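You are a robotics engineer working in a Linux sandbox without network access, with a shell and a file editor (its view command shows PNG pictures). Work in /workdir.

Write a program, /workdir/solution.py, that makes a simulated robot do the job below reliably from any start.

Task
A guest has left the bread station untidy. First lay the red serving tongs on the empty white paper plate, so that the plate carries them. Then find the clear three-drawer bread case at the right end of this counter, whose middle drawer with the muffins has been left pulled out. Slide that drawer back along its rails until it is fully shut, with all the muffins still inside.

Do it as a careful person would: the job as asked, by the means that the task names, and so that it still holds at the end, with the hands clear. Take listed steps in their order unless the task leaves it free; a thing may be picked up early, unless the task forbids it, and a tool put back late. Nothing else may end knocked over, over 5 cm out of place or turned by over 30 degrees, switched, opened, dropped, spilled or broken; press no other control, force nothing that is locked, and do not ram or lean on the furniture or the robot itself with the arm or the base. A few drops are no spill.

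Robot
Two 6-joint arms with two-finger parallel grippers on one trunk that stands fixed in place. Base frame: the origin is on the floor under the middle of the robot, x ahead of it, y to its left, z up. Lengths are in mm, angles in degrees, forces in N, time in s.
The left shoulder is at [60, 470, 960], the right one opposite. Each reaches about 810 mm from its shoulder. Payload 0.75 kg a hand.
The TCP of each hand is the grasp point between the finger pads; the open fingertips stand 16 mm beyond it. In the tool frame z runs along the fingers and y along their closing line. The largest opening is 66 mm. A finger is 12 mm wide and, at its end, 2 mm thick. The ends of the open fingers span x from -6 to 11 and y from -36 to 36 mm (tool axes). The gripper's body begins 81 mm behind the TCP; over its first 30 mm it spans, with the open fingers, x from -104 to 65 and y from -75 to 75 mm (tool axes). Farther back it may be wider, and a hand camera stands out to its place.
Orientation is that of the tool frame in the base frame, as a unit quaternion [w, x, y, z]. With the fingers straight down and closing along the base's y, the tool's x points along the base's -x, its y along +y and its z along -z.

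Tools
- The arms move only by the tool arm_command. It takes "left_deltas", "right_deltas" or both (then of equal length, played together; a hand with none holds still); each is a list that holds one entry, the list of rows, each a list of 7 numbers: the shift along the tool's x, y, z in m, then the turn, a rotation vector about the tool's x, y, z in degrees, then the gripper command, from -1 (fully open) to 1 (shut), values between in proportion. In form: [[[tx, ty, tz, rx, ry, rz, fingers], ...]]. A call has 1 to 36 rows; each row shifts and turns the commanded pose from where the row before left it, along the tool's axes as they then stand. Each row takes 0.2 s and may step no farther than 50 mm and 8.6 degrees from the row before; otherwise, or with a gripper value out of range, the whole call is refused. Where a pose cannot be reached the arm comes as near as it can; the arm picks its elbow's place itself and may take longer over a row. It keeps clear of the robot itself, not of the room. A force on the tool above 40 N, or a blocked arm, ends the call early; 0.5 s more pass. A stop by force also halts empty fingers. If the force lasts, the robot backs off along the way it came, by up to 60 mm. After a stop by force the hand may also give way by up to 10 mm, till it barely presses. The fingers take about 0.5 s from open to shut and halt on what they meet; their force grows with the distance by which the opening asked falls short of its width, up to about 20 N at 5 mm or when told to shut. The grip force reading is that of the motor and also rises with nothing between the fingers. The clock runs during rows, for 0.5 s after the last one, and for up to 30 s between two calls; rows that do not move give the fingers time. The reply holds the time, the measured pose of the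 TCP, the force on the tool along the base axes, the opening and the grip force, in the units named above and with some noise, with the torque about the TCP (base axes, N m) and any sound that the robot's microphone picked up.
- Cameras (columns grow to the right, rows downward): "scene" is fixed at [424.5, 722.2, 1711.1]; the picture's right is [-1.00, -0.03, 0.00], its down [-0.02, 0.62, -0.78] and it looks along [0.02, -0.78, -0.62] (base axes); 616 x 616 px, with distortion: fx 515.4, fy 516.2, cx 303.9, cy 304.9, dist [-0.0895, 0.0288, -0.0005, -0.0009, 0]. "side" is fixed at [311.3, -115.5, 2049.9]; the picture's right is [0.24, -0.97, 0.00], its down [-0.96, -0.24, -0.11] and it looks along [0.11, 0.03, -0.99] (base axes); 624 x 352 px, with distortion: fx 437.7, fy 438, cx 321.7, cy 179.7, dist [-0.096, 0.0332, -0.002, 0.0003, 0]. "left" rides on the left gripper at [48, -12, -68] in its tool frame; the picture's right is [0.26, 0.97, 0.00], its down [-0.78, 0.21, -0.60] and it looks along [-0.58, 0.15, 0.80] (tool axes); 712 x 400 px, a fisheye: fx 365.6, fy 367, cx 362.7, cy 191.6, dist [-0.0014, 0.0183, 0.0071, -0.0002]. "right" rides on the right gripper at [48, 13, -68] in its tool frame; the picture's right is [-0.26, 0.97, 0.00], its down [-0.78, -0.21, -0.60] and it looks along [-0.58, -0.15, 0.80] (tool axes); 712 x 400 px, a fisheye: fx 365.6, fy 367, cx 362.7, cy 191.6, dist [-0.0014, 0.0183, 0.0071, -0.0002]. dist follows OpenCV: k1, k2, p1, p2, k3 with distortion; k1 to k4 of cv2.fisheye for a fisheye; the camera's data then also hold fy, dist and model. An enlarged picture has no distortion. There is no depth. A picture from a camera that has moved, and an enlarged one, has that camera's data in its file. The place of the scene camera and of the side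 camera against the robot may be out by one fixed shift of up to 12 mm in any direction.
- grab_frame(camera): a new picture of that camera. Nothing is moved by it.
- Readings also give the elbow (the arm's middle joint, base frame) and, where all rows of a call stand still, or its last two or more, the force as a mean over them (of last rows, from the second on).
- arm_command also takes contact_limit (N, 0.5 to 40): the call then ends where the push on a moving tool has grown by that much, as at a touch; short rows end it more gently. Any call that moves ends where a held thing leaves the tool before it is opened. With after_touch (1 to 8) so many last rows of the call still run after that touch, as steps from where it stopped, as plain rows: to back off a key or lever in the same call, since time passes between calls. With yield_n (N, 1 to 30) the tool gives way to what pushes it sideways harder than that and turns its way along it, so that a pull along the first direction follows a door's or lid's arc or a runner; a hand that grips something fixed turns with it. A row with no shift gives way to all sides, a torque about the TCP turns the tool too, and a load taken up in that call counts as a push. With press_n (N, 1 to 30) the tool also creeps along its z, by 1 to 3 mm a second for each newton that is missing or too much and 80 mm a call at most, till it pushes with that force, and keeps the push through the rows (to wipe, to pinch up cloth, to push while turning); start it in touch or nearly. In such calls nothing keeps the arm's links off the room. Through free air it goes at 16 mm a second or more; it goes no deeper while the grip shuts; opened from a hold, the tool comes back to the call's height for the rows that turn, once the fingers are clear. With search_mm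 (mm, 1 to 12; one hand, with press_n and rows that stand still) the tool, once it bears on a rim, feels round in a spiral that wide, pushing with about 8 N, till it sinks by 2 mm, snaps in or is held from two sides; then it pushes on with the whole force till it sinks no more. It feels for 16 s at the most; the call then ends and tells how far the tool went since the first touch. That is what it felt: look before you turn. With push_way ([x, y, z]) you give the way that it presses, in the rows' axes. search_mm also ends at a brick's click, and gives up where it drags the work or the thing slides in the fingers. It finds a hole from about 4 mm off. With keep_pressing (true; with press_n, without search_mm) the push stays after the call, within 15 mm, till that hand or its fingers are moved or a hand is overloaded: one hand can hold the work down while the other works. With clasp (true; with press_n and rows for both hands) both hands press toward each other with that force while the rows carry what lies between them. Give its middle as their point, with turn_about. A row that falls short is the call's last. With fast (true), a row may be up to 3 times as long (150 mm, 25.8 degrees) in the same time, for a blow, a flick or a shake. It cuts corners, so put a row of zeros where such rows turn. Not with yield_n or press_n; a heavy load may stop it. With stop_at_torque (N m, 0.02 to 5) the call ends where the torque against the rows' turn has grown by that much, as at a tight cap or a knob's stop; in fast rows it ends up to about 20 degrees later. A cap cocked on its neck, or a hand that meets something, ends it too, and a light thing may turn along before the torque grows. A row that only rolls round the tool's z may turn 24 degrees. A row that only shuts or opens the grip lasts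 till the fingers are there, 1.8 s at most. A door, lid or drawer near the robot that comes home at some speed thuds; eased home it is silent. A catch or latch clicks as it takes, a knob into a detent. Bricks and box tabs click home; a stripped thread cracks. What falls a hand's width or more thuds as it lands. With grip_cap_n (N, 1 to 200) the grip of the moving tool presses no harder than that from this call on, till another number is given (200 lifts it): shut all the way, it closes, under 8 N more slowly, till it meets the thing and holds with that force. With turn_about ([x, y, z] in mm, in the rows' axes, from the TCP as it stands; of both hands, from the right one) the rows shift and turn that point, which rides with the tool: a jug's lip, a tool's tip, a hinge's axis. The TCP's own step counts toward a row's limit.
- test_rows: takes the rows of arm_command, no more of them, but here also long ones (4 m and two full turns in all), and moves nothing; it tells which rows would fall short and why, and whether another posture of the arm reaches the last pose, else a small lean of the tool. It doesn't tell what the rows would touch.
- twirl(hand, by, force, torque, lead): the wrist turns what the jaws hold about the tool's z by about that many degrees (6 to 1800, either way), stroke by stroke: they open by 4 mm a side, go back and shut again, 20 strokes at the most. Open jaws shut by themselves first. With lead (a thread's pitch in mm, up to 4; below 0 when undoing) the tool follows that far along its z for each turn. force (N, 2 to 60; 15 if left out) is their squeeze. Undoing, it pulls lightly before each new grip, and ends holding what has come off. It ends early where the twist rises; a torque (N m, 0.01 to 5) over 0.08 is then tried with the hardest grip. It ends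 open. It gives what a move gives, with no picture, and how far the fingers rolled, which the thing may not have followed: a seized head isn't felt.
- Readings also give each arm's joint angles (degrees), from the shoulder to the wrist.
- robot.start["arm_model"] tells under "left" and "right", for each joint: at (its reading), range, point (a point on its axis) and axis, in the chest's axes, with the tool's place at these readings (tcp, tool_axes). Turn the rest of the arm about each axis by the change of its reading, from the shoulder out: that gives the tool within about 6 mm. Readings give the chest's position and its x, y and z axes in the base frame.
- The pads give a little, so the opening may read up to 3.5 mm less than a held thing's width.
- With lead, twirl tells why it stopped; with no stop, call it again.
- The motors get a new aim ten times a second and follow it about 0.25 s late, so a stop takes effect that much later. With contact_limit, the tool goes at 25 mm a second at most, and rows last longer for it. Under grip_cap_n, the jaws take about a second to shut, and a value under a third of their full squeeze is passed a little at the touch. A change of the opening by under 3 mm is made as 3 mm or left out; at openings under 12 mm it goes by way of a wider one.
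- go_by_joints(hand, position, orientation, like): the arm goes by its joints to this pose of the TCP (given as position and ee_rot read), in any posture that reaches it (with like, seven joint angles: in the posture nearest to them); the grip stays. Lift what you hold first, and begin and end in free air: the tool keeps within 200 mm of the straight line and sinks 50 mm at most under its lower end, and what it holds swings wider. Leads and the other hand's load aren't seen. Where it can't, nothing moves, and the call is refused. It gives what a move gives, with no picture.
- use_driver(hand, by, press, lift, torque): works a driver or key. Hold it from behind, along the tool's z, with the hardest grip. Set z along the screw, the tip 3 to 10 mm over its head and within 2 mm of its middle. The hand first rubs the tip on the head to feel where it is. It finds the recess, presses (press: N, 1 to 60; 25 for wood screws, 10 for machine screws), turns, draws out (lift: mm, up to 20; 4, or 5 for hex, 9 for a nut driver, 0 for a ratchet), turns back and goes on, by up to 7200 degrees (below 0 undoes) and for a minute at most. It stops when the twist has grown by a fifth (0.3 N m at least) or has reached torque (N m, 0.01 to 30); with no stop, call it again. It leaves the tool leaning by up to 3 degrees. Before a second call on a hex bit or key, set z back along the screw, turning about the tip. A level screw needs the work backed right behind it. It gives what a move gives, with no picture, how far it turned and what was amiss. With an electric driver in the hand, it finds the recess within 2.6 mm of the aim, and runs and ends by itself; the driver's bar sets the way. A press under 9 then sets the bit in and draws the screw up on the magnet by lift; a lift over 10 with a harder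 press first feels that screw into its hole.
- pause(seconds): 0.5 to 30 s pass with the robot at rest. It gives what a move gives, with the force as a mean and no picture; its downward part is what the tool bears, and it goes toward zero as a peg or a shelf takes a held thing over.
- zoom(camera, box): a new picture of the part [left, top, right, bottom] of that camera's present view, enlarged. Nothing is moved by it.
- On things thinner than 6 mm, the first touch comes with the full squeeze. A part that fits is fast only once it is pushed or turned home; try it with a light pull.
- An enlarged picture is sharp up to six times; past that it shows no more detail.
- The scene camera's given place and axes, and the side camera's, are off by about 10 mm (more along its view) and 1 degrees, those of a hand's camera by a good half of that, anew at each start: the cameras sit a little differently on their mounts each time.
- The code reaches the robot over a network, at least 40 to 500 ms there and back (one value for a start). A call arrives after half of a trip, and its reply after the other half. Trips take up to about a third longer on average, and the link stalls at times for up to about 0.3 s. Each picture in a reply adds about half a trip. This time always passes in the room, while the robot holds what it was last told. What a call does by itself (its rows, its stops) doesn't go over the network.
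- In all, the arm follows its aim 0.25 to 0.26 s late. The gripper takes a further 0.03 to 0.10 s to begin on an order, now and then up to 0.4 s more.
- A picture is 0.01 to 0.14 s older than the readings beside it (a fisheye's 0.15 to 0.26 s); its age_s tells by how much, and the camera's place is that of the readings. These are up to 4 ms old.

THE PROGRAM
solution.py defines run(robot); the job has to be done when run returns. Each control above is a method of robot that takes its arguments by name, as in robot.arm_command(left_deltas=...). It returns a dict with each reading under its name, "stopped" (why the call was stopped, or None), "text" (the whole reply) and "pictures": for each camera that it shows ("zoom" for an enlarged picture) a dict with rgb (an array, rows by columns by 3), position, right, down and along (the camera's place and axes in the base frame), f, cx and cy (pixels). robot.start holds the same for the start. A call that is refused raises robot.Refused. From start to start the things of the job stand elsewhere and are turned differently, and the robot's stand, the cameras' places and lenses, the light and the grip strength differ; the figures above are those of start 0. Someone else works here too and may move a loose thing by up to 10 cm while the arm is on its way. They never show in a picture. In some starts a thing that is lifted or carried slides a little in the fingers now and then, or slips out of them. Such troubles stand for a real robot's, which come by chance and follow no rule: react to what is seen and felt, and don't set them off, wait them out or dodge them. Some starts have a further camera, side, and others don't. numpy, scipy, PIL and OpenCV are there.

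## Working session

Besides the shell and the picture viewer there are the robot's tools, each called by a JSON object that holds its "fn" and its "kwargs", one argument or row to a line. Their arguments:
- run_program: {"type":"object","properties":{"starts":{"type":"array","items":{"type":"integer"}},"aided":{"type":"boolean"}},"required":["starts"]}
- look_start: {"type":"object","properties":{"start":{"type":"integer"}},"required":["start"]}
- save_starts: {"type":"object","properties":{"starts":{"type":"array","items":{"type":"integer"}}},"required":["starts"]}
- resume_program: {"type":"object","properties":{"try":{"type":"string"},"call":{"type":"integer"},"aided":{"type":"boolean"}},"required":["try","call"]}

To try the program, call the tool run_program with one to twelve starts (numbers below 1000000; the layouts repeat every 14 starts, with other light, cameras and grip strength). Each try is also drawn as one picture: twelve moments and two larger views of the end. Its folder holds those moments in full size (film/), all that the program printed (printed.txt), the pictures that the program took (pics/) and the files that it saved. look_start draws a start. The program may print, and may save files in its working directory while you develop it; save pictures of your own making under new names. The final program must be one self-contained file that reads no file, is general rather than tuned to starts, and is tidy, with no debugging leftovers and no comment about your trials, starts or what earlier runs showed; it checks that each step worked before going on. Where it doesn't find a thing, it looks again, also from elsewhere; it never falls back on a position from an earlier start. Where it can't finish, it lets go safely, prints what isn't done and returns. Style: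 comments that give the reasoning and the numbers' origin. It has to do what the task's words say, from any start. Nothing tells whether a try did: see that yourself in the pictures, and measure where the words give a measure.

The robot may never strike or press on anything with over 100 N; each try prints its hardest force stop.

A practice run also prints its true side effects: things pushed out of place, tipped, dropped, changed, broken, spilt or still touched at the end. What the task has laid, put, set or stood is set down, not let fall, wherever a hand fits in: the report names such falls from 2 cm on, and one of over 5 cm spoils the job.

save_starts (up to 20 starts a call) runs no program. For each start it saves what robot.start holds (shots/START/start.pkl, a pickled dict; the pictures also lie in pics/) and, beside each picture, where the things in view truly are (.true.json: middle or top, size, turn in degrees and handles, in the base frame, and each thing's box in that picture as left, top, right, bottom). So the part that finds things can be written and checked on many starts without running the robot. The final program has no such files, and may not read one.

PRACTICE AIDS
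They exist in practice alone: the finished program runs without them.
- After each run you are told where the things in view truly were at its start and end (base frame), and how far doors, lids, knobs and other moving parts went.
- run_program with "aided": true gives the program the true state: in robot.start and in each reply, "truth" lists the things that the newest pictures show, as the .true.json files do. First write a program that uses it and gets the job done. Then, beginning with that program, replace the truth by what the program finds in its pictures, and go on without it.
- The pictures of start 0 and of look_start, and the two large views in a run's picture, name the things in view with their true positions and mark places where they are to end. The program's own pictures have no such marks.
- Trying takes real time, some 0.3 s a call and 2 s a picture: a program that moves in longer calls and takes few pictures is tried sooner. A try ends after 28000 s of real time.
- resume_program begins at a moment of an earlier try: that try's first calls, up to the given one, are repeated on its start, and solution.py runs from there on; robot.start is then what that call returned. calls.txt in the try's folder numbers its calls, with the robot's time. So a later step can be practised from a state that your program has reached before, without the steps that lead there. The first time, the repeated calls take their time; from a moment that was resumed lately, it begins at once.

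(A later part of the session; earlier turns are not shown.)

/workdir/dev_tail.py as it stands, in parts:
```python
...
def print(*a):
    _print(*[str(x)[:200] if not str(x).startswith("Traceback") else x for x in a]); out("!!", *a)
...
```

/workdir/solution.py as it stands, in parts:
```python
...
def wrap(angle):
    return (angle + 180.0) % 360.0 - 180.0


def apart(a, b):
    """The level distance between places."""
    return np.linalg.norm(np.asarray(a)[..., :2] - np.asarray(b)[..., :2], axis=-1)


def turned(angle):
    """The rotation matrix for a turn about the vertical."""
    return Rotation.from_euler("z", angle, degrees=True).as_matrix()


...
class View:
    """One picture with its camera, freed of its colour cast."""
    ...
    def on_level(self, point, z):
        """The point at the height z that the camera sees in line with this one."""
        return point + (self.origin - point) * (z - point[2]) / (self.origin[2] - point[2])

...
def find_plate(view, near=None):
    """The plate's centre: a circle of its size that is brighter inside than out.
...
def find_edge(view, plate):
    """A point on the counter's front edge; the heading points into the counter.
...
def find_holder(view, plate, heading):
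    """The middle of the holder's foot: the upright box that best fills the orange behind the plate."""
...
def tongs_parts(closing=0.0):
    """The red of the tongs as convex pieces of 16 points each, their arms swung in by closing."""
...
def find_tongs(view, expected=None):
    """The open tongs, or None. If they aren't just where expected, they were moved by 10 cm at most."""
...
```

```bash
cd /workdir && ls runs/017_start1000/film runs/017_start1000/pics | head -60; cat > t23.py <<'EOF'
import sys,glob,json,cv2,numpy as np
tiles=[]
for d in sorted(glob.glob(sys.argv[1]+'_start*')):
    f=sorted(glob.glob(d+'/pics/*_scene.png'))[-1]
    im=cv2.imread(f)
    b,g,r=[im[...,i].astype(int) for i in range(3)]
    m=((r-g>70)&(abs(g-b)<18)).astype(np.uint8)
    m=cv2.GaussianBlur(m.astype(np.float32),(0,0),20); y,x=np.unravel_index(m.argmax(),m.shape)
    x0=int(np.clip(x-190,0,im.shape[1]-300)); y0=int(np.clip(y-250,0,im.shape[0]-320))
    t=cv2.resize(im[y0:y0+320,x0:x0+300],None,fx=1.3,fy=1.3,interpolation=cv2.INTER_CUBIC)
    cv2.putText(t,d.split('start')[1],(300,25),0,0.7,(255,255,255),2); tiles.append(t)
n=5 if len(tiles)==10 else 4
while len(tiles)%n: tiles.append(0*tiles[0])
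cv2.imwrite(sys.argv[2],np.vstack([np.hstack(tiles[i:i+n]) for i in range(0,len(tiles),n)]))
EOF
python3 t23.py runs/017 pics/ends017.png
```

```text
runs/017_start1000/film:
00_0s.png
01_12s.png
02_13s.png
03_45s.png
04_58s.png
05_77s.png
06_91s.png
07_122s.png
08_131s.png
09_162s.png
10_193s.png
11_200s.png

runs/017_start1000/pics:
000_left.json
000_left.png
000_right.json
000_right.png
000_scene.json
000_scene.png
000_side.json
000_side.png
005_scene.json
005_scene.png
006_scene.json
006_scene.png
007_scene.json
007_scene.png
008_scene.json
008_scene.png
009_scene.json
009_scene.png
010_scene.json
010_scene.png
014_left.json
014_left.png
015_scene.json
015_scene.png
019_left.json
019_left.png
021_left.json
021_left.png
030_scene.json
030_scene.png
036_scene.json
036_scene.png
055_scene.json
055_scene.png
077_scene.json
077_scene.png
078_scene.json
078_scene.png
130_scene.json
130_scene.png
131_scene.json
131_scene.png
132_scene.json
132_scene.png
```

View /workdir/pics/ends017.png

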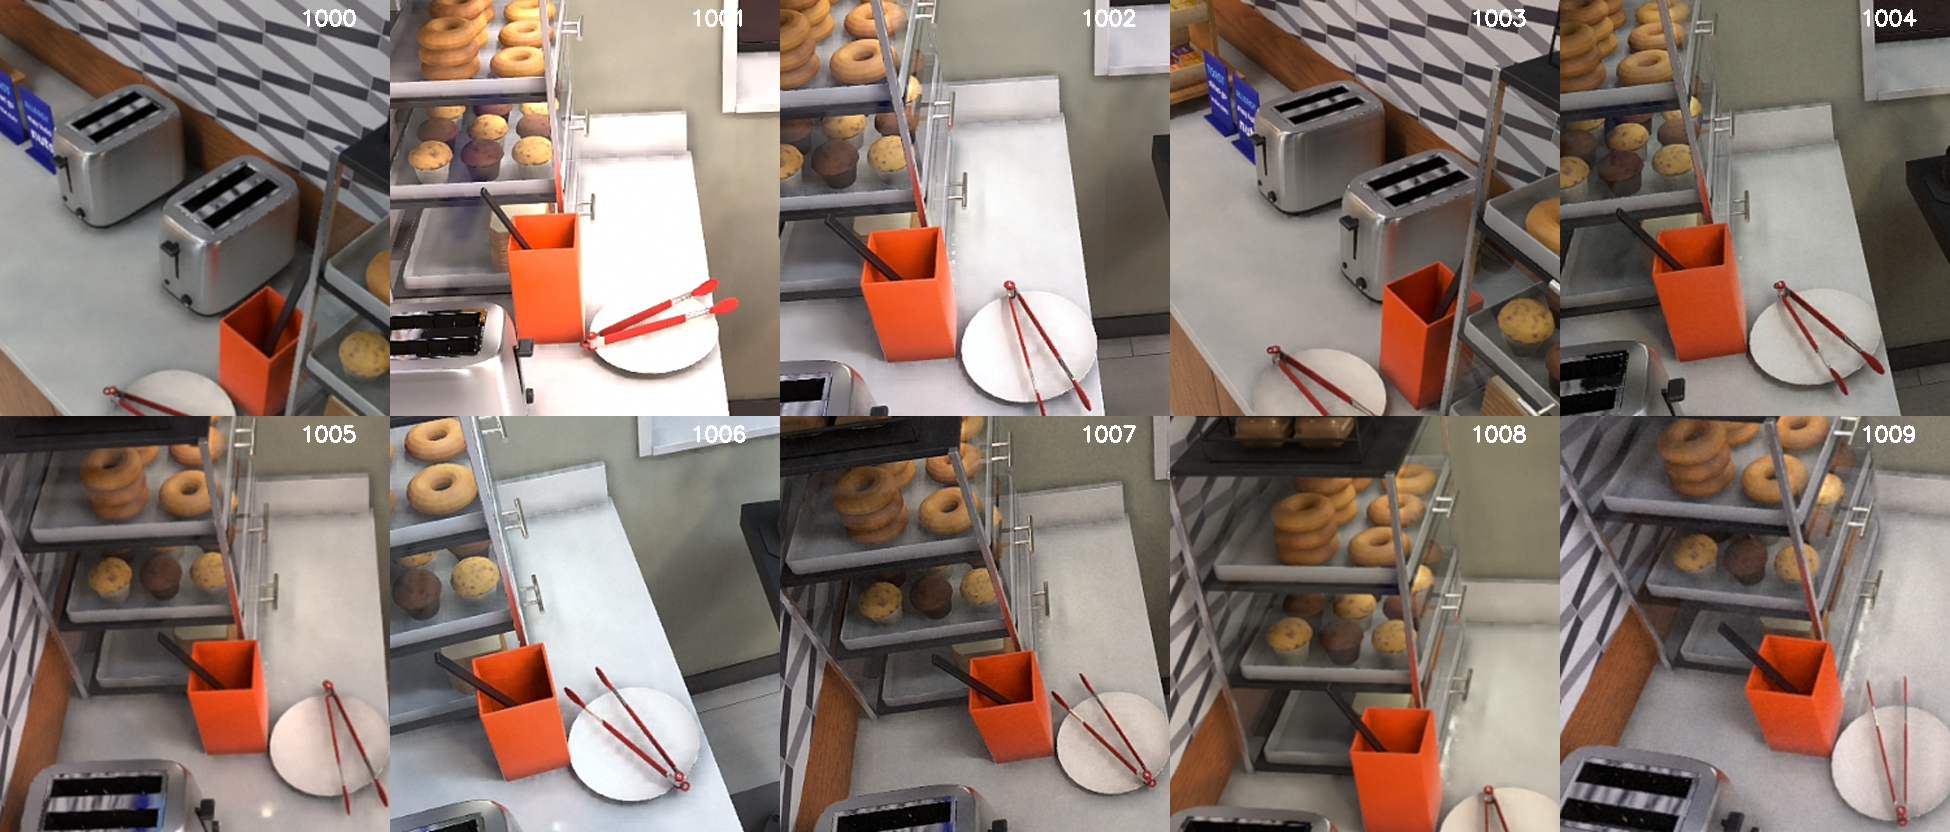

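```bash
cd /workdir && cat > t24.py <<'EOF'
import sys,glob,json,cv2,numpy as np
import solution as S
def load(f):
    p=json.load(open(f[:-4]+'.json')); p['rgb']=cv2.imread(f)[...,::-1].copy()
    if 'f' not in p: p['f']=p['fx']
    return S.View(p)
for d in sorted(sum([glob.glob(a+'_start*') for a in sys.argv[1:]],[])):
    fs=sorted(glob.glob(d+'/pics/*_scene.png'))
    v=load(fs[-1]); v0=load(fs[1])
    pl=S.find_plate(v0); e=S.find_edge(v0,pl.place); h=S.find_holder(v,pl.place,e.heading); p=S.find_plate(v,pl.place)
    t=S.find_tongs(v); place=v.on_level(t.place,S.ON_PLATE_Z)
    pts=(S.tongs_parts()@S.turned(t.heading).T+place).reshape(-1,3)
    loc=(pts-h.place)@S.turned(e.heading)
    gap=np.linalg.norm(np.maximum(np.abs(loc[:,:2])-S.HOLDER_HALF,0),axis=1).min()
    off=(place-p.place)@S.turned(t.heading)
    n=int(d.split('start')[1])
    print(d[5:],'layout',n%14,'gap %.0f'%gap,'holder rel plate',((h.place-pl.place)@S.turned(e.heading))[:2].round(),'tongs off along/aside',off[:2].round(),'heading rel %.0f'%S.wrap(t.heading-e.heading),'plate moved %.0f'%S.apart(p.place,pl.place),flush=True)
EOF
python3 t24.py runs/017 runs/015 runs/016
```

```text
015_start20 layout 6 gap 74 holder rel plate [172. -49.] tongs off along/aside [12. -6.] heading rel -84 plate moved 6
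015_start33 layout 5 gap 63 holder rel plate [163. -64.] tongs off along/aside [23. 12.] heading rel 119 plate moved 4
015_start45 layout 3 gap 24 holder rel plate [178. -52.] tongs off along/aside [-9. -4.] heading rel -59 plate moved 4
015_start49 layout 7 gap 36 holder rel plate [169. -58.] tongs off along/aside [0. 2.] heading rel -154 plate moved 6
015_start60 layout 4 gap 28 holder rel plate [166. -50.] tongs off along/aside [-3. -1.] heading rel -68 plate moved 2
015_start70 layout 0 gap 59 holder rel plate [164. -67.] tongs off along/aside [  8. -14.] heading rel 106 plate moved 3
015_start77 layout 7 gap 39 holder rel plate [172. -53.] tongs off along/aside [ 1. -0.] heading rel -154 plate moved 4
015_start86 layout 2 gap 35 holder rel plate [175. -52.] tongs off along/aside [-1.  9.] heading rel 132 plate moved 4
015_start89 layout 5 gap 55 holder rel plate [167. -54.] tongs off along/aside [24.  0.] heading rel 120 plate moved 0
015_start97 layout 13 gap 0 holder rel plate [167. -69.] tongs off along/aside [-9. 15.] heading rel -63 plate moved 3
016_start27 layout 13 gap 12 holder rel plate [177. -54.] tongs off along/aside [ 2. -5.] heading rel -60 plate moved 10
016_start28 layout 0 gap 71 holder rel plate [166. -49.] tongs off along/aside [-7. -3.] heading rel 106 plate moved 7
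016_start30 layout 2 gap 48 holder rel plate [173. -51.] tongs off along/aside [-5.  7.] heading rel 121 plate moved 6
016_start31 layout 3 gap 57 holder rel plate [176. -50.] tongs off along/aside [ 3. -6.] heading rel -70 plate moved 11
016_start35 layout 7 gap 48 holder rel plate [172. -54.] tongs off along/aside [13. 20.] heading rel -144 plate moved 12
016_start47 layout 5 gap 55 holder rel plate [170. -54.] tongs off along/aside [11.  2.] heading rel 118 plate moved 4
017_start1000 layout 6 gap 38 holder rel plate [158. -51.] tongs off along/aside [-6. -7.] heading rel -74 plate moved 6Traceback (most recent call last):
  File "/workdir/t24.py", line 10, in <module>
    pl=S.find_plate(v0); e=S.find_edge(v0,pl.place); h=S.find_holder(v,pl.place,e.heading); p=S.find_plate(v,pl.place)
                                          ^^^^^^^^
AttributeError: 'NoneType' object has no attribute 'place'
```

```bash
cd /workdir && sed -i 's/pl=S.find_plate(v0);/pl=S.find_plate(v0) or S.find_plate(load(fs[0])) or S.find_plate(v)\n    if pl is None: print(d,"no plate in scene"); continue\n   /' t24.py && python3 t24.py runs/017; ls runs/017_start1001/pics | grep png | tr '\n' ' '; cat runs/017_start1001/printed.txt
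```

```text
017_start1000 layout 6 gap 38 holder rel plate [158. -51.] tongs off along/aside [-6. -7.] heading rel -74 plate moved 6
runs/017_start1001 no plate in scene
017_start1002 layout 8 gap 89 holder rel plate [179. -52.] tongs off along/aside [1. 6.] heading rel 107 plate moved 2
017_start1003 layout 9 gap 53 holder rel plate [156. -79.] tongs off along/aside [-3. -4.] heading rel -82 plate moved 8
017_start1004 layout 10 gap 52 holder rel plate [167. -51.] tongs off along/aside [-5.  1.] heading rel 115 plate moved 0
017_start1005 layout 11 gap 115 holder rel plate [180. -53.] tongs off along/aside [ 3. 25.] heading rel 103 plate moved 0
017_start1006 layout 12 gap 22 holder rel plate [174. -56.] tongs off along/aside [ 0. -5.] heading rel -66 plate moved 12
017_start1007 layout 13 gap 13 holder rel plate [178. -58.] tongs off along/aside [6. 3.] heading rel -60 plate moved 0
017_start1008 layout 0 gap 71 holder rel plate [170. -51.] tongs off along/aside [ 21. -16.] heading rel 105 plate moved 4
017_start1009 layout 1 gap 45 holder rel plate [173. -57.] tongs off along/aside [ 6. -0.] heading rel -74 plate moved 3
000_left.png 000_right.png 000_scene.png 000_side.png 005_scene.png 006_side.png 007_scene.png 008_scene.png 009_scene.png 010_scene.png 011_side.png 012_scene.png 016_right.png 017_scene.png 018_side.png 021_right.png 023_right.png 026_right.png 041_scene.png 042_side.png 052_scene.png 053_side.png 056_scene.png 057_side.png 080_scene.png 081_side.png 082_scene.png 132_scene.png 133_scene.png 134_side.png 135_scene.png Done: the tongs lie on the plate and the drawer is shut.
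```

View /workdir/runs/017_start1001/film.png

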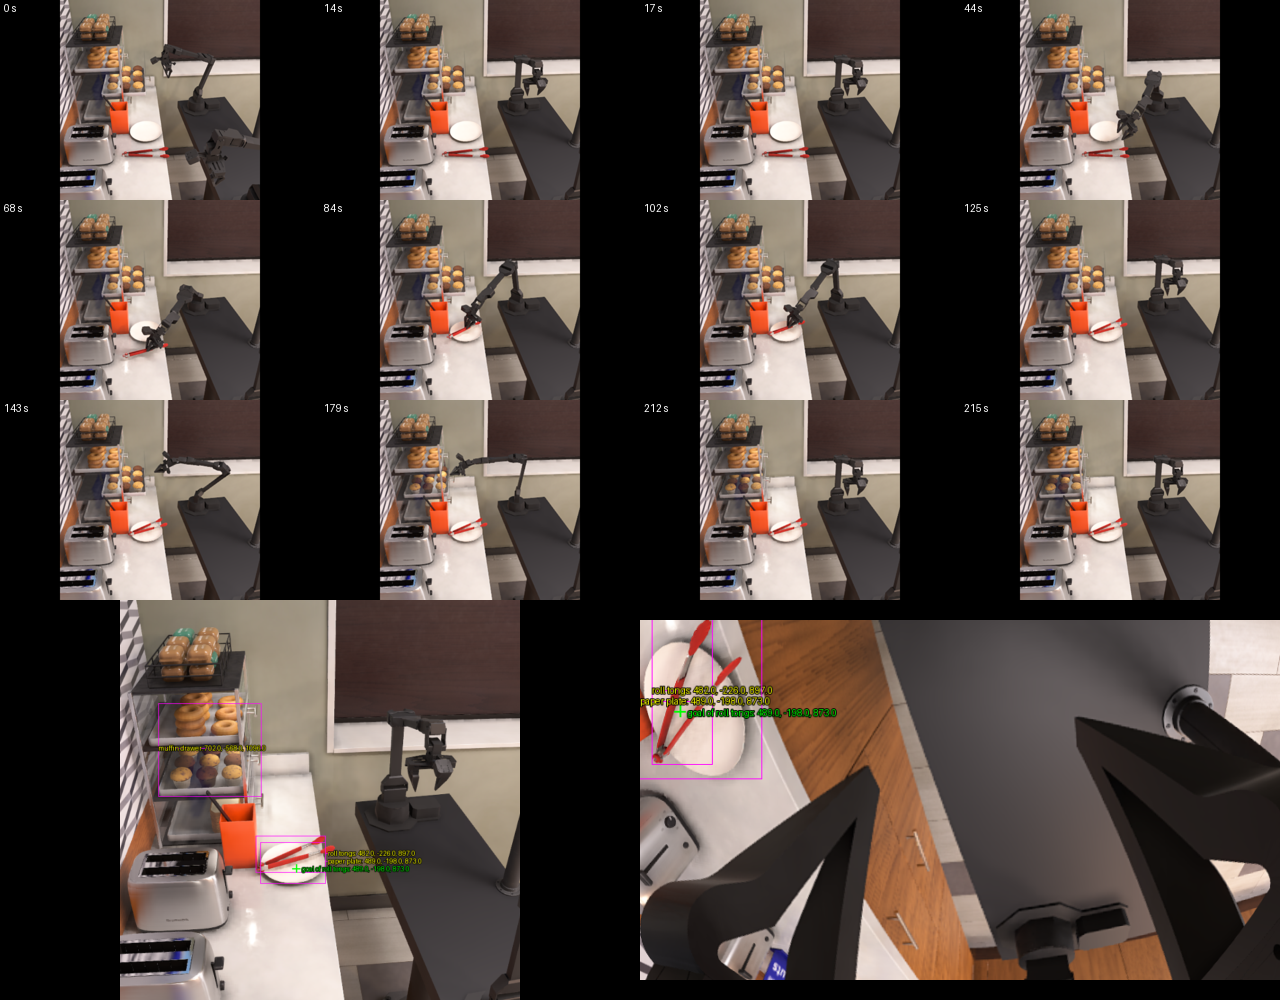

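View /workdir/runs/015_start97/film.png

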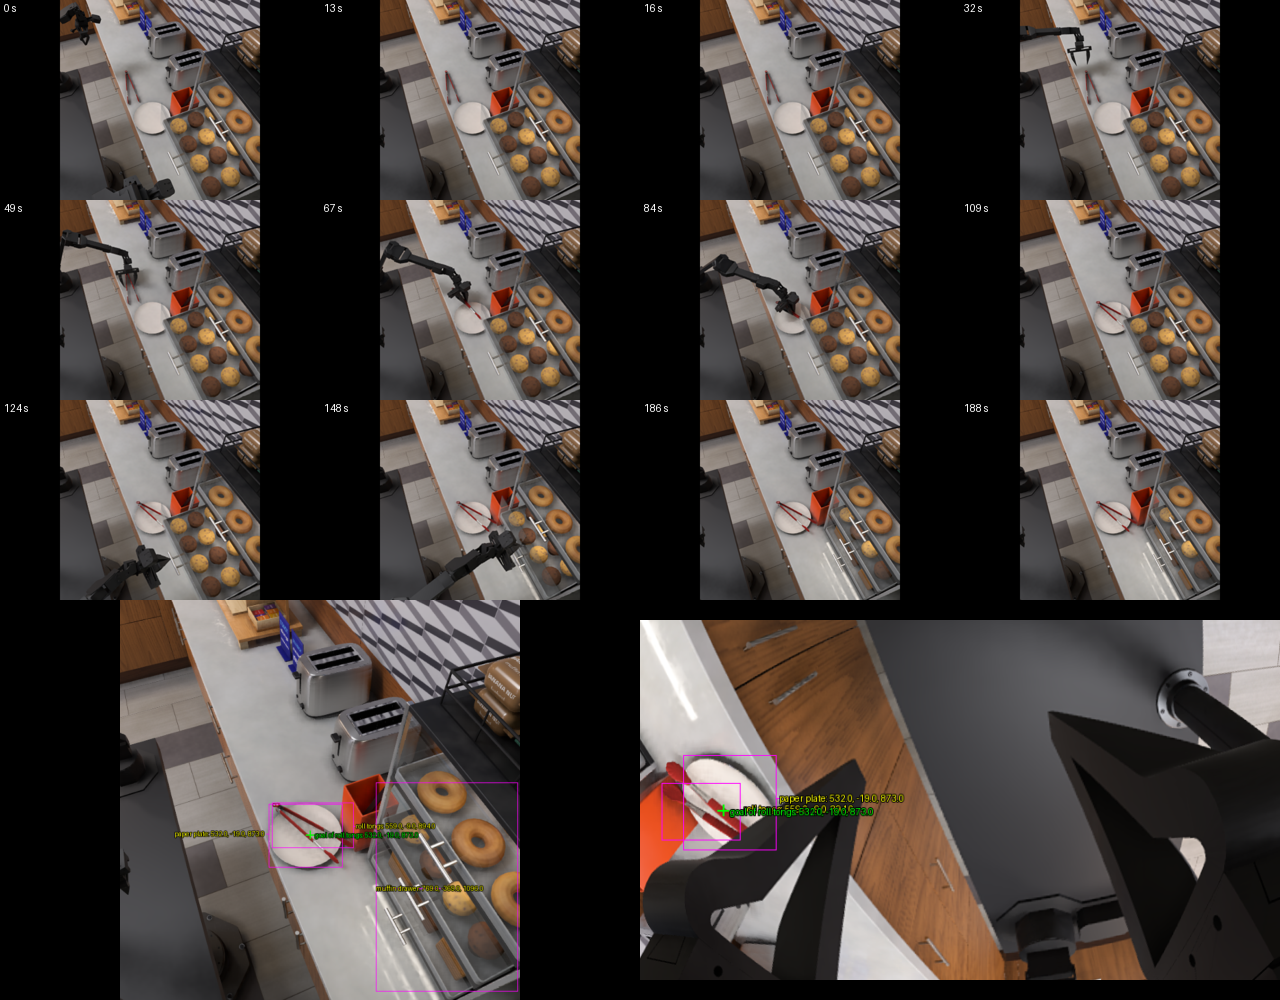

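```bash
cd /workdir && python3 - <<'EOF'
import glob,json,cv2,numpy as np
import solution as S
def load(f):
    p=json.load(open(f[:-4]+'.json')); p['rgb']=cv2.imread(f)[...,::-1].copy()
    if 'f' not in p: p['f']=p['fx']
    return S.View(p)
a=cv2.imread(sorted(glob.glob('runs/015_start97/pics/*_scene.png'))[-1])
b=cv2.imread('runs/017_start1001/pics/005_scene.png')
c=cv2.imread(sorted(glob.glob('runs/017_start1007/pics/*_scene.png'))[-1])
t=[cv2.resize(a[260:440,220:420],None,fx=3,fy=3,interpolation=cv2.INTER_CUBIC),cv2.resize(b[320:500,160:360],None,fx=3,fy=3,interpolation=cv2.INTER_CUBIC),cv2.resize(c[270:450,200:400],None,fx=3,fy=3,interpolation=cv2.INTER_CUBIC)]
cv2.imwrite('pics/close1.png',np.hstack(t))
v=load('runs/017_start1001/pics/005_scene.png')
S.best_of=lambda f,l:max(f,key=lambda x:x.score)
print(S.find_plate(v), b[400,265], b[340,280], b[470,250])
EOF
cat t18.py; cat t19.py; ls shots | wc -l; du -sh shots; df -h . | tail -1
```

```text
Find(score=0.40500906109809875, place=array([ 502., -242.,  882.]), heading=0.0) [255 255 255] [255 255 255] [114 117 165]
from dv import *
import sys
SC=[]
def note(*a): SC.append(a[2].score)
exec(''.join(open(f).read() for f in sorted(glob.glob('src/[a-f]_*.py'))))
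np.set_printoptions(precision=0,suppress=True,linewidth=200)
res={}
for n in map(int,sys.argv[2:]):
    S=start(n); T=truth(n); o,R=station(n); hd=np.degrees(np.arctan2(R[1,0],R[0,0]))
    for cam in ('scene','side'):
        if cam not in S['pictures']: continue
        v=View(S['pictures'][cam]); SC.clear()
        p=find_plate(v); P=np.array(T['paper plate']['centre']); pl=p.place if p else P
        e=find_edge(v,pl); h=find_holder(v,pl,hd); m=find_muffins(v,hd); t=find_tongs(v)
        f=lambda x,t:None if not x else ((x.place-o)@R-t)[:2]
        res[n,cam]=dict(sc=list(SC)+[t.match if t else 0],P=f(p,[48,350,0]),E=e and (((e.place-o)@R)[0]+63,e.heading-hd),H=f(h,[218,300,0]),M=f(m,[88,0,0]),T=f(t,(true_grip(T['roll tongs'])-o)@R),Th=t and wrap(t.heading-T['roll tongs']['yaw']))
    for side in ('left','right'):
        w,x,y,z=S[side+'_ee_rot']; res[n,side]=mount_error(View(S['pictures'][side]),np.array(S[side+'_position']),Rotation.from_quat([x,y,z,w]).as_matrix())
pickle.dump(res,open(sys.argv[1],'wb'))
import pickle,numpy as np,sys
np.set_printoptions(precision=2,suppress=True,linewidth=200)
R={}
for f in sys.argv[1:]: R.update(pickle.load(open(f,'rb')))
N=sorted({k[0] for k in R})
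for cam in ('scene','side'):
    K=[n for n in N if (n,cam) in R]; sc=np.array([R[n,cam]['sc'] for n in K]); print(cam,len(K))
    for i,name in enumerate('plate edge holder muffins tongs'.split()):
        print('  ',name,' '.join('%d:%.2f'%(K[j],sc[j,i]) for j in np.argsort(sc[:,i])[:9]))
    for n in K:
        r=R[n,cam]
        if r['P'] is None: continue
        d={k:(r[k]-r['P']).round() for k in 'HMT' if r[k] is not None and np.abs(r[k]-r['P']).max()>26}
        if r['E'] and (abs(r['E'][0]-r['P'][0])>16 or abs(r['E'][1])>2): d['E']=r['E']
        if r['Th'] and abs(r['Th'])>4: d['Th']=r['Th']
        if np.abs(r['P']).max()>55: d['P']=r['P']
        if d: print('     ',n,d)
for s in ('left','right'): print(s,sorted((round(R[n,s][0],2),n) for n in N)[:8])
100
496M	shots
/dev/vda        252G  2.6G   79G   4% /
```

View /workdir/pics/close1.png

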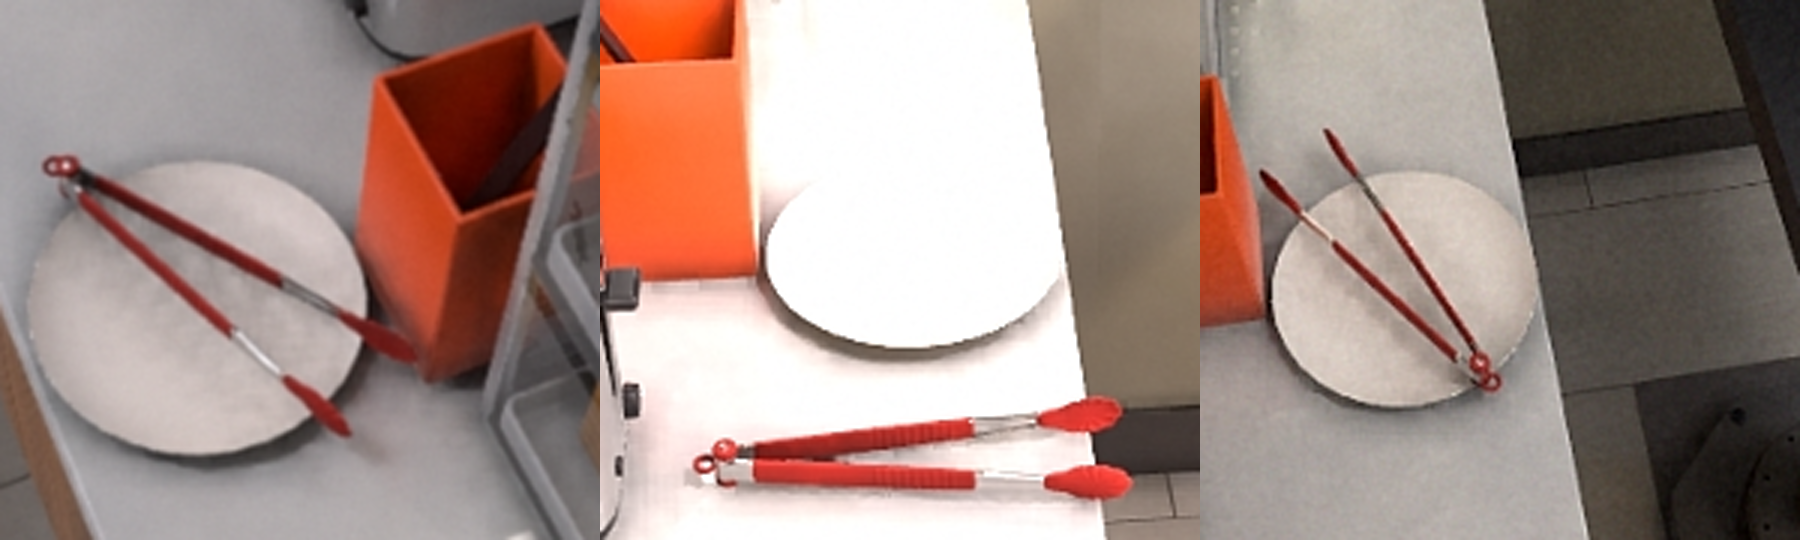

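{"fn": "save_starts", "kwargs": {
  "starts": [100,101,102,103,104,105,106,107,108,109,110,111,112,113,114,115,116,117,118,119]
}}

```text
shots/100: start.pkl, pics/000_scene.true.json, pics/000_right.true.json, pics/000_left.true.json, pics/000_side.true.json
shots/101: start.pkl, pics/000_scene.true.json, pics/000_right.true.json, pics/000_left.true.json, pics/000_side.true.json
shots/102: start.pkl, pics/000_scene.true.json, pics/000_right.true.json, pics/000_left.true.json, pics/000_side.true.json
shots/103: start.pkl, pics/000_scene.true.json, pics/000_right.true.json, pics/000_left.true.json, pics/000_side.true.json
shots/104: start.pkl, pics/000_scene.true.json, pics/000_right.true.json, pics/000_left.true.json, pics/000_side.true.json
shots/105: start.pkl, pics/000_scene.true.json, pics/000_right.true.json, pics/000_left.true.json, pics/000_side.true.json
shots/106: start.pkl, pics/000_scene.true.json, pics/000_right.true.json, pics/000_left.true.json, pics/000_side.true.json
shots/107: start.pkl, pics/000_scene.true.json, pics/000_right.true.json, pics/000_left.true.json, pics/000_side.true.json
shots/108: start.pkl, pics/000_scene.true.json, pics/000_right.true.json, pics/000_left.true.json, pics/000_side.true.json
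shots/109: start.pkl, pics/000_scene.true.json, pics/000_right.true.json, pics/000_left.true.json, pics/000_side.true.json
shots/110: start.pkl, pics/000_scene.true.json, pics/000_right.true.json, pics/000_left.true.json, pics/000_side.true.json
shots/111: start.pkl, pics/000_scene.true.json, pics/000_right.true.json, pics/000_left.true.json, pics/000_side.true.json
shots/112: start.pkl, pics/000_scene.true.json, pics/000_right.true.json, pics/000_left.true.json, pics/000_side.true.json
shots/113: start.pkl, pics/000_scene.true.json, pics/000_right.true.json, pics/000_left.true.json, pics/000_side.true.json
shots/114: start.pkl, pics/000_scene.true.json, pics/000_right.true.json, pics/000_left.true.json, pics/000_side.true.json
shots/115: start.pkl, pics/000_scene.true.json, pics/000_right.true.json, pics/000_left.true.json, pics/000_side.true.json
shots/116: start.pkl, pics/000_scene.true.json, pics/000_right.true.json, pics/000_left.true.json, pics/000_side.true.json
shots/117: start.pkl, pics/000_scene.true.json, pics/000_right.true.json, pics/000_left.true.json, pics/000_side.true.json
shots/118: start.pkl, pics/000_scene.true.json, pics/000_right.true.json, pics/000_left.true.json, pics/000_side.true.json
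shots/119: start.pkl, pics/000_scene.true.json, pics/000_right.true.json, pics/000_left.true.json, pics/000_side.true.json
```

```bash
cd /workdir && cp solution.py solution_017.py && cat dv.py t11.py && grep -n "note(\|mark(" src/*.py | cut -c1-150
```

```text
import cv2,numpy as np,json,pickle,glob
def load(path):
    j=json.load(open(path.replace('.png','.json')))
    p={k:(np.array(v) if isinstance(v,list) else v) for k,v in j.items()}
    p['rgb']=cv2.imread(path)[:,:,::-1].copy(); return p
def start(n): return pickle.load(open(f'/workdir/shots/{n}/start.pkl','rb'))
def truth(n):
    th={'muffin':[],'bagel':[]}
    for f in glob.glob(f'/workdir/shots/{n}/pics/*.true.json'):
        for t in json.load(open(f))['things']:
            if t['name'] in('muffin','bagel'):
                if t['centre'] not in th[t['name']]: th[t['name']].append(t['centre'])
            else: th[t['name']]=t
    return th
def project(p,P):
    P=np.asarray(P,float); d=P-p['position']
    c=np.stack([d@p['right'],d@p['down'],d@p['along']],-1)
    x,y=c[...,0]/c[...,2],c[...,1]/c[...,2]
    if p.get('model')=='fisheye':
        r=np.hypot(c[...,0],c[...,1]); th=np.arctan2(r,c[...,2]); k=p['dist']
        td=th*(1+k[0]*th**2+k[1]*th**4+k[2]*th**6+k[3]*th**8); x,y=c[...,0]*td/r,c[...,1]*td/r
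    elif 'dist' in p:
        k1,k2,p1,p2,k3=p['dist']; r2=x*x+y*y; f=1+k1*r2+k2*r2**2+k3*r2**3
        x,y=x*f+2*p1*x*y+p2*(r2+2*x*x),y*f+p1*(r2+2*y*y)+2*p2*x*y
    return np.stack([x*p['f']+p['cx'],y*p.get('fy',p['f'])+p['cy']],-1)
def rays(p,uv):
    uv=np.asarray(uv,float).reshape(-1,1,2); K=np.array([[p['f'],0,p['cx']],[0,p.get('fy',p['f']),p['cy']],[0,0,1]])
    if p.get('model')=='fisheye': n=cv2.fisheye.undistortPoints(uv,K,np.array(p['dist'],float))
    else: n=cv2.undistortPoints(uv,K,np.array(p.get('dist',np.zeros(5)),float))
    n=n.reshape(-1,2); d=p['along']+n[:,:1]*p['right']+n[:,1:]*p['down']
    return d/np.linalg.norm(d,axis=1,keepdims=True)
def station(n):
    t=truth(n); h=np.array(t['muffin drawer']['handles'][0]); v=np.array(t['paper plate']['centre'])[:2]-h[:2]
    a=np.arctan2(v[1],v[0])-np.arctan2(350,48); R=np.array([[np.cos(a),-np.sin(a),0],[np.sin(a),np.cos(a),0],[0,0,1]])
    return np.array([h[0],h[1],0]),R
def overlay(ns,view,t,closing=0.,pad=25,h=300,full=False):
    im=np.clip(view.rgb,0,255).astype(np.uint8)[:,:,::-1].copy(); uv=view.pixels(ns['tongs_parts'](closing)@t.axes.T+t.place)
    lo=np.clip(uv.reshape(-1,2).min(0)-pad,0,view.size-20).astype(int); hi=np.clip(uv.reshape(-1,2).max(0)+pad,lo+20,view.size).astype(int)
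    if full: lo=np.array([0,0]); hi=view.size
    k=min(h/(hi[1]-lo[1]),1.8*h/(hi[0]-lo[0])); im=cv2.resize(im[lo[1]:hi[1],lo[0]:hi[0]],None,fx=k,fy=k,interpolation=cv2.INTER_CUBIC)
    m=np.zeros(im.shape[:2],np.uint8)
    for p in uv: cv2.fillConvexPoly(m,cv2.convexHull(np.int32(np.clip((p-lo+.5)*k-.5,-9000,9000)*16)),255,8,4)
    cv2.drawContours(im,cv2.findContours(m,cv2.RETR_LIST,cv2.CHAIN_APPROX_NONE)[0],-1,(0,255,0),1)
    return im
def true_grip(t):
    a=np.radians(t['yaw']); return np.array(t['handles'][0])+15*np.array([np.cos(a),np.sin(a),0])
from dv import *
import time,sys
def note(*a): pass
exec(''.join(open(f).read() for f in sorted(glob.glob('src/[a-f]_*.py'))))
np.set_printoptions(precision=0,suppress=True,linewidth=200)
def true_station(n,err=np.zeros(3)):
    T=truth(n); o,R=station(n); hd=np.degrees(np.arctan2(R[1,0],R[0,0])); f=lambda *p:o+R@np.array(p,float)+err
    st=Station()
    for k,p in dict(counter=f(-63,350,865),plate=f(48,350,882),holder=f(218,300,865),muffins=f(88,0,1123)).items(): st.enter(k,'scene',Find(1,p,hd))
    return st,Tongs(true_grip(T['roll tongs'])+err,turned(T['roll tongs']['yaw']))
def show(L,st):
    m,via=best_way(L.grip.side,carried(L.start),carried(L.end),st)
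    return '%s plate=%d cost %.2f margin %.0f tilt %.0f short %.0f off %.0f'%(L.grip.side,L.onto_plate,L.cost,L.margin,L.grip.tilt,L.grip.short,apart(L.goal,st.places['plate']))+' %s %s %s'%(L.start[:4],via[[0,1,3]],L.end[:4])+' g %.0f w %.0f e %.0f'%(stand_room(L.grip.side,L.start,st),m,stand_room(L.grip.side,L.end,st,True))
if __name__=='__main__':
  err=np.array([float(a) for a in sys.argv[1:3]]+[0]) if len(sys.argv)>2 else np.zeros(3)
  for n in range(14):
    st,t=true_station(n,err); t0=time.time(); L=plan_leg(st,t.place,grips_on(t.heading))
    print(n,show(L,st),'%.1fs'%(time.time()-t0))
    if not L.onto_plate:
        L=plan_leg(st,L.goal,grips_on(L.end[3])); print('   ->',show(L,st))
src/b_see.py:112:    note("best", least, best)
src/h_job.py:71:        note("tongs", tongs.match, tongs.seen, tongs.place, tongs.heading, "off", off)
src/h_job.py:84:            note("tie", camera, seen and (seen.match, seen.seen, wrap(seen.heading - tongs.heading), tongs.place - seen.place), self.s
src/h_job.py:121:            note("hand", stage, tongs.match, tongs.seen, tongs.place, tongs.heading, Rotation.from_matrix(turned(tongs.heading).T @ t
src/h_job.py:130:                note("plan", leg, other)
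src/h_job.py:152:        mark("bottom", arm)
src/h_job.py:156:        mark("gripped", arm)
src/h_job.py:163:        mark("lifted", arm)
src/h_job.py:181:            note("carry", leg)
src/h_job.py:188:            mark("carried", arm)
src/h_job.py:193:        mark("down", arm)
src/h_job.py:195:        mark("opened", arm)
src/h_job.py:235:            note("gap", gap, clicked)
src/h_job.py:259:            mark("prepush", arm)
src/h_job.py:262:            note("pushed", gap, clicked)
```

{"fn": "save_starts", "kwargs": {
  "starts": [120,121,122,123,124,125,126,127,128,129,130,131,132,133,134,135,136,137,138,139]
}}

```text
shots/120: start.pkl, pics/000_scene.true.json, pics/000_right.true.json, pics/000_left.true.json, pics/000_side.true.json
shots/121: start.pkl, pics/000_scene.true.json, pics/000_right.true.json, pics/000_left.true.json, pics/000_side.true.json
shots/122: start.pkl, pics/000_scene.true.json, pics/000_right.true.json, pics/000_left.true.json, pics/000_side.true.json
shots/123: start.pkl, pics/000_scene.true.json, pics/000_right.true.json, pics/000_left.true.json, pics/000_side.true.json
shots/124: start.pkl, pics/000_scene.true.json, pics/000_right.true.json, pics/000_left.true.json, pics/000_side.true.json
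shots/125: start.pkl, pics/000_scene.true.json, pics/000_right.true.json, pics/000_left.true.json, pics/000_side.true.json
shots/126: start.pkl, pics/000_scene.true.json, pics/000_right.true.json, pics/000_left.true.json, pics/000_side.true.json
shots/127: start.pkl, pics/000_scene.true.json, pics/000_right.true.json, pics/000_left.true.json, pics/000_side.true.json
shots/128: start.pkl, pics/000_scene.true.json, pics/000_right.true.json, pics/000_left.true.json, pics/000_side.true.json
shots/129: start.pkl, pics/000_scene.true.json, pics/000_right.true.json, pics/000_left.true.json, pics/000_side.true.json
shots/130: start.pkl, pics/000_scene.true.json, pics/000_right.true.json, pics/000_left.true.json, pics/000_side.true.json
shots/131: start.pkl, pics/000_scene.true.json, pics/000_right.true.json, pics/000_left.true.json, pics/000_side.true.json
shots/132: start.pkl, pics/000_scene.true.json, pics/000_right.true.json, pics/000_left.true.json, pics/000_side.true.json
shots/133: start.pkl, pics/000_scene.true.json, pics/000_right.true.json, pics/000_left.true.json, pics/000_side.true.json
shots/134: start.pkl, pics/000_scene.true.json, pics/000_right.true.json, pics/000_left.true.json, pics/000_side.true.json
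shots/135: start.pkl, pics/000_scene.true.json, pics/000_right.true.json, pics/000_left.true.json, pics/000_side.true.json
shots/136: start.pkl, pics/000_scene.true.json, pics/000_right.true.json, pics/000_left.true.json, pics/000_side.true.json
shots/137: start.pkl, pics/000_scene.true.json, pics/000_right.true.json, pics/000_left.true.json, pics/000_side.true.json
shots/138: start.pkl, pics/000_scene.true.json, pics/000_right.true.json, pics/000_left.true.json, pics/000_side.true.json
shots/139: start.pkl, pics/000_scene.true.json, pics/000_right.true.json, pics/000_left.true.json, pics/000_side.true.json
```

{"fn": "save_starts", "kwargs": {
  "starts": [140,141,142,143,144,145,146,147,148,149,150,151,152,153,154,155,156,157,158,159]
}}

```text
shots/140: start.pkl, pics/000_scene.true.json, pics/000_right.true.json, pics/000_left.true.json, pics/000_side.true.json
shots/141: start.pkl, pics/000_scene.true.json, pics/000_right.true.json, pics/000_left.true.json, pics/000_side.true.json
shots/142: start.pkl, pics/000_scene.true.json, pics/000_right.true.json, pics/000_left.true.json, pics/000_side.true.json
shots/143: start.pkl, pics/000_scene.true.json, pics/000_right.true.json, pics/000_left.true.json, pics/000_side.true.json
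shots/144: start.pkl, pics/000_scene.true.json, pics/000_right.true.json, pics/000_left.true.json, pics/000_side.true.json
shots/145: start.pkl, pics/000_scene.true.json, pics/000_right.true.json, pics/000_left.true.json, pics/000_side.true.json
shots/146: start.pkl, pics/000_scene.true.json, pics/000_right.true.json, pics/000_left.true.json, pics/000_side.true.json
shots/147: start.pkl, pics/000_scene.true.json, pics/000_right.true.json, pics/000_left.true.json, pics/000_side.true.json
shots/148: start.pkl, pics/000_scene.true.json, pics/000_right.true.json, pics/000_left.true.json, pics/000_side.true.json
shots/149: start.pkl, pics/000_scene.true.json, pics/000_right.true.json, pics/000_left.true.json, pics/000_side.true.json
shots/150: start.pkl, pics/000_scene.true.json, pics/000_right.true.json, pics/000_left.true.json, pics/000_side.true.json
shots/151: start.pkl, pics/000_scene.true.json, pics/000_right.true.json, pics/000_left.true.json, pics/000_side.true.json
shots/152: start.pkl, pics/000_scene.true.json, pics/000_right.true.json, pics/000_left.true.json, pics/000_side.true.json
shots/153: start.pkl, pics/000_scene.true.json, pics/000_right.true.json, pics/000_left.true.json, pics/000_side.true.json
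shots/154: start.pkl, pics/000_scene.true.json, pics/000_right.true.json, pics/000_left.true.json, pics/000_side.true.json
shots/155: start.pkl, pics/000_scene.true.json, pics/000_right.true.json, pics/000_left.true.json, pics/000_side.true.json
shots/156: start.pkl, pics/000_scene.true.json, pics/000_right.true.json, pics/000_left.true.json, pics/000_side.true.json
shots/157: start.pkl, pics/000_scene.true.json, pics/000_right.true.json, pics/000_left.true.json, pics/000_side.true.json
shots/158: start.pkl, pics/000_scene.true.json, pics/000_right.true.json, pics/000_left.true.json, pics/000_side.true.json
shots/159: start.pkl, pics/000_scene.true.json, pics/000_right.true.json, pics/000_left.true.json, pics/000_side.true.json
```

{"fn": "save_starts", "kwargs": {
  "starts": [160,161,162,163,164,165,166,167,168,169,170,171,172,173,174,175,176,177,178,179]
}}

```text
shots/160: start.pkl, pics/000_scene.true.json, pics/000_right.true.json, pics/000_left.true.json, pics/000_side.true.json
shots/161: start.pkl, pics/000_scene.true.json, pics/000_right.true.json, pics/000_left.true.json, pics/000_side.true.json
shots/162: start.pkl, pics/000_scene.true.json, pics/000_right.true.json, pics/000_left.true.json, pics/000_side.true.json
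shots/163: start.pkl, pics/000_scene.true.json, pics/000_right.true.json, pics/000_left.true.json, pics/000_side.true.json
shots/164: start.pkl, pics/000_scene.true.json, pics/000_right.true.json, pics/000_left.true.json, pics/000_side.true.json
shots/165: start.pkl, pics/000_scene.true.json, pics/000_right.true.json, pics/000_left.true.json, pics/000_side.true.json
shots/166: start.pkl, pics/000_scene.true.json, pics/000_right.true.json, pics/000_left.true.json, pics/000_side.true.json
shots/167: start.pkl, pics/000_scene.true.json, pics/000_right.true.json, pics/000_left.true.json, pics/000_side.true.json
shots/168: start.pkl, pics/000_scene.true.json, pics/000_right.true.json, pics/000_left.true.json, pics/000_side.true.json
shots/169: start.pkl, pics/000_scene.true.json, pics/000_right.true.json, pics/000_left.true.json, pics/000_side.true.json
shots/170: start.pkl, pics/000_scene.true.json, pics/000_right.true.json, pics/000_left.true.json, pics/000_side.true.json
shots/171: start.pkl, pics/000_scene.true.json, pics/000_right.true.json, pics/000_left.true.json, pics/000_side.true.json
shots/172: start.pkl, pics/000_scene.true.json, pics/000_right.true.json, pics/000_left.true.json, pics/000_side.true.json
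shots/173: start.pkl, pics/000_scene.true.json, pics/000_right.true.json, pics/000_left.true.json, pics/000_side.true.json
shots/174: start.pkl, pics/000_scene.true.json, pics/000_right.true.json, pics/000_left.true.json, pics/000_side.true.json
shots/175: start.pkl, pics/000_scene.true.json, pics/000_right.true.json, pics/000_left.true.json, pics/000_side.true.json
shots/176: start.pkl, pics/000_scene.true.json, pics/000_right.true.json, pics/000_left.true.json, pics/000_side.true.json
shots/177: start.pkl, pics/000_scene.true.json, pics/000_right.true.json, pics/000_left.true.json, pics/000_side.true.json
shots/178: start.pkl, pics/000_scene.true.json, pics/000_right.true.json, pics/000_left.true.json, pics/000_side.true.json
shots/179: start.pkl, pics/000_scene.true.json, pics/000_right.true.json, pics/000_left.true.json, pics/000_side.true.json
```

{"fn": "save_starts", "kwargs": {
  "starts": [180,181,182,183,184,185,186,187,188,189,190,191,192,193,194,195,196,197,198,199]
}}

```text
shots/180: start.pkl, pics/000_scene.true.json, pics/000_right.true.json, pics/000_left.true.json, pics/000_side.true.json
shots/181: start.pkl, pics/000_scene.true.json, pics/000_right.true.json, pics/000_left.true.json, pics/000_side.true.json
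shots/182: start.pkl, pics/000_scene.true.json, pics/000_right.true.json, pics/000_left.true.json, pics/000_side.true.json
shots/183: start.pkl, pics/000_scene.true.json, pics/000_right.true.json, pics/000_left.true.json, pics/000_side.true.json
shots/184: start.pkl, pics/000_scene.true.json, pics/000_right.true.json, pics/000_left.true.json, pics/000_side.true.json
shots/185: start.pkl, pics/000_scene.true.json, pics/000_right.true.json, pics/000_left.true.json, pics/000_side.true.json
shots/186: start.pkl, pics/000_scene.true.json, pics/000_right.true.json, pics/000_left.true.json, pics/000_side.true.json
shots/187: start.pkl, pics/000_scene.true.json, pics/000_right.true.json, pics/000_left.true.json, pics/000_side.true.json
shots/188: start.pkl, pics/000_scene.true.json, pics/000_right.true.json, pics/000_left.true.json, pics/000_side.true.json
shots/189: start.pkl, pics/000_scene.true.json, pics/000_right.true.json, pics/000_left.true.json, pics/000_side.true.json
shots/190: start.pkl, pics/000_scene.true.json, pics/000_right.true.json, pics/000_left.true.json, pics/000_side.true.json
shots/191: start.pkl, pics/000_scene.true.json, pics/000_right.true.json, pics/000_left.true.json, pics/000_side.true.json
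shots/192: start.pkl, pics/000_scene.true.json, pics/000_right.true.json, pics/000_left.true.json, pics/000_side.true.json
shots/193: start.pkl, pics/000_scene.true.json, pics/000_right.true.json, pics/000_left.true.json, pics/000_side.true.json
shots/194: start.pkl, pics/000_scene.true.json, pics/000_right.true.json, pics/000_left.true.json, pics/000_side.true.json
shots/195: start.pkl, pics/000_scene.true.json, pics/000_right.true.json, pics/000_left.true.json, pics/000_side.true.json
shots/196: start.pkl, pics/000_scene.true.json, pics/000_right.true.json, pics/000_left.true.json, pics/000_side.true.json
shots/197: start.pkl, pics/000_scene.true.json, pics/000_right.true.json, pics/000_left.true.json, pics/000_side.true.json
shots/198: start.pkl, pics/000_scene.true.json, pics/000_right.true.json, pics/000_left.true.json, pics/000_side.true.json
shots/199: start.pkl, pics/000_scene.true.json, pics/000_right.true.json, pics/000_left.true.json, pics/000_side.true.json
```

{"fn": "save_starts", "kwargs": {
  "starts": [1001]
}}

```text
shots/1001: start.pkl, pics/000_scene.true.json, pics/000_right.true.json, pics/000_left.true.json, pics/000_side.true.json
```

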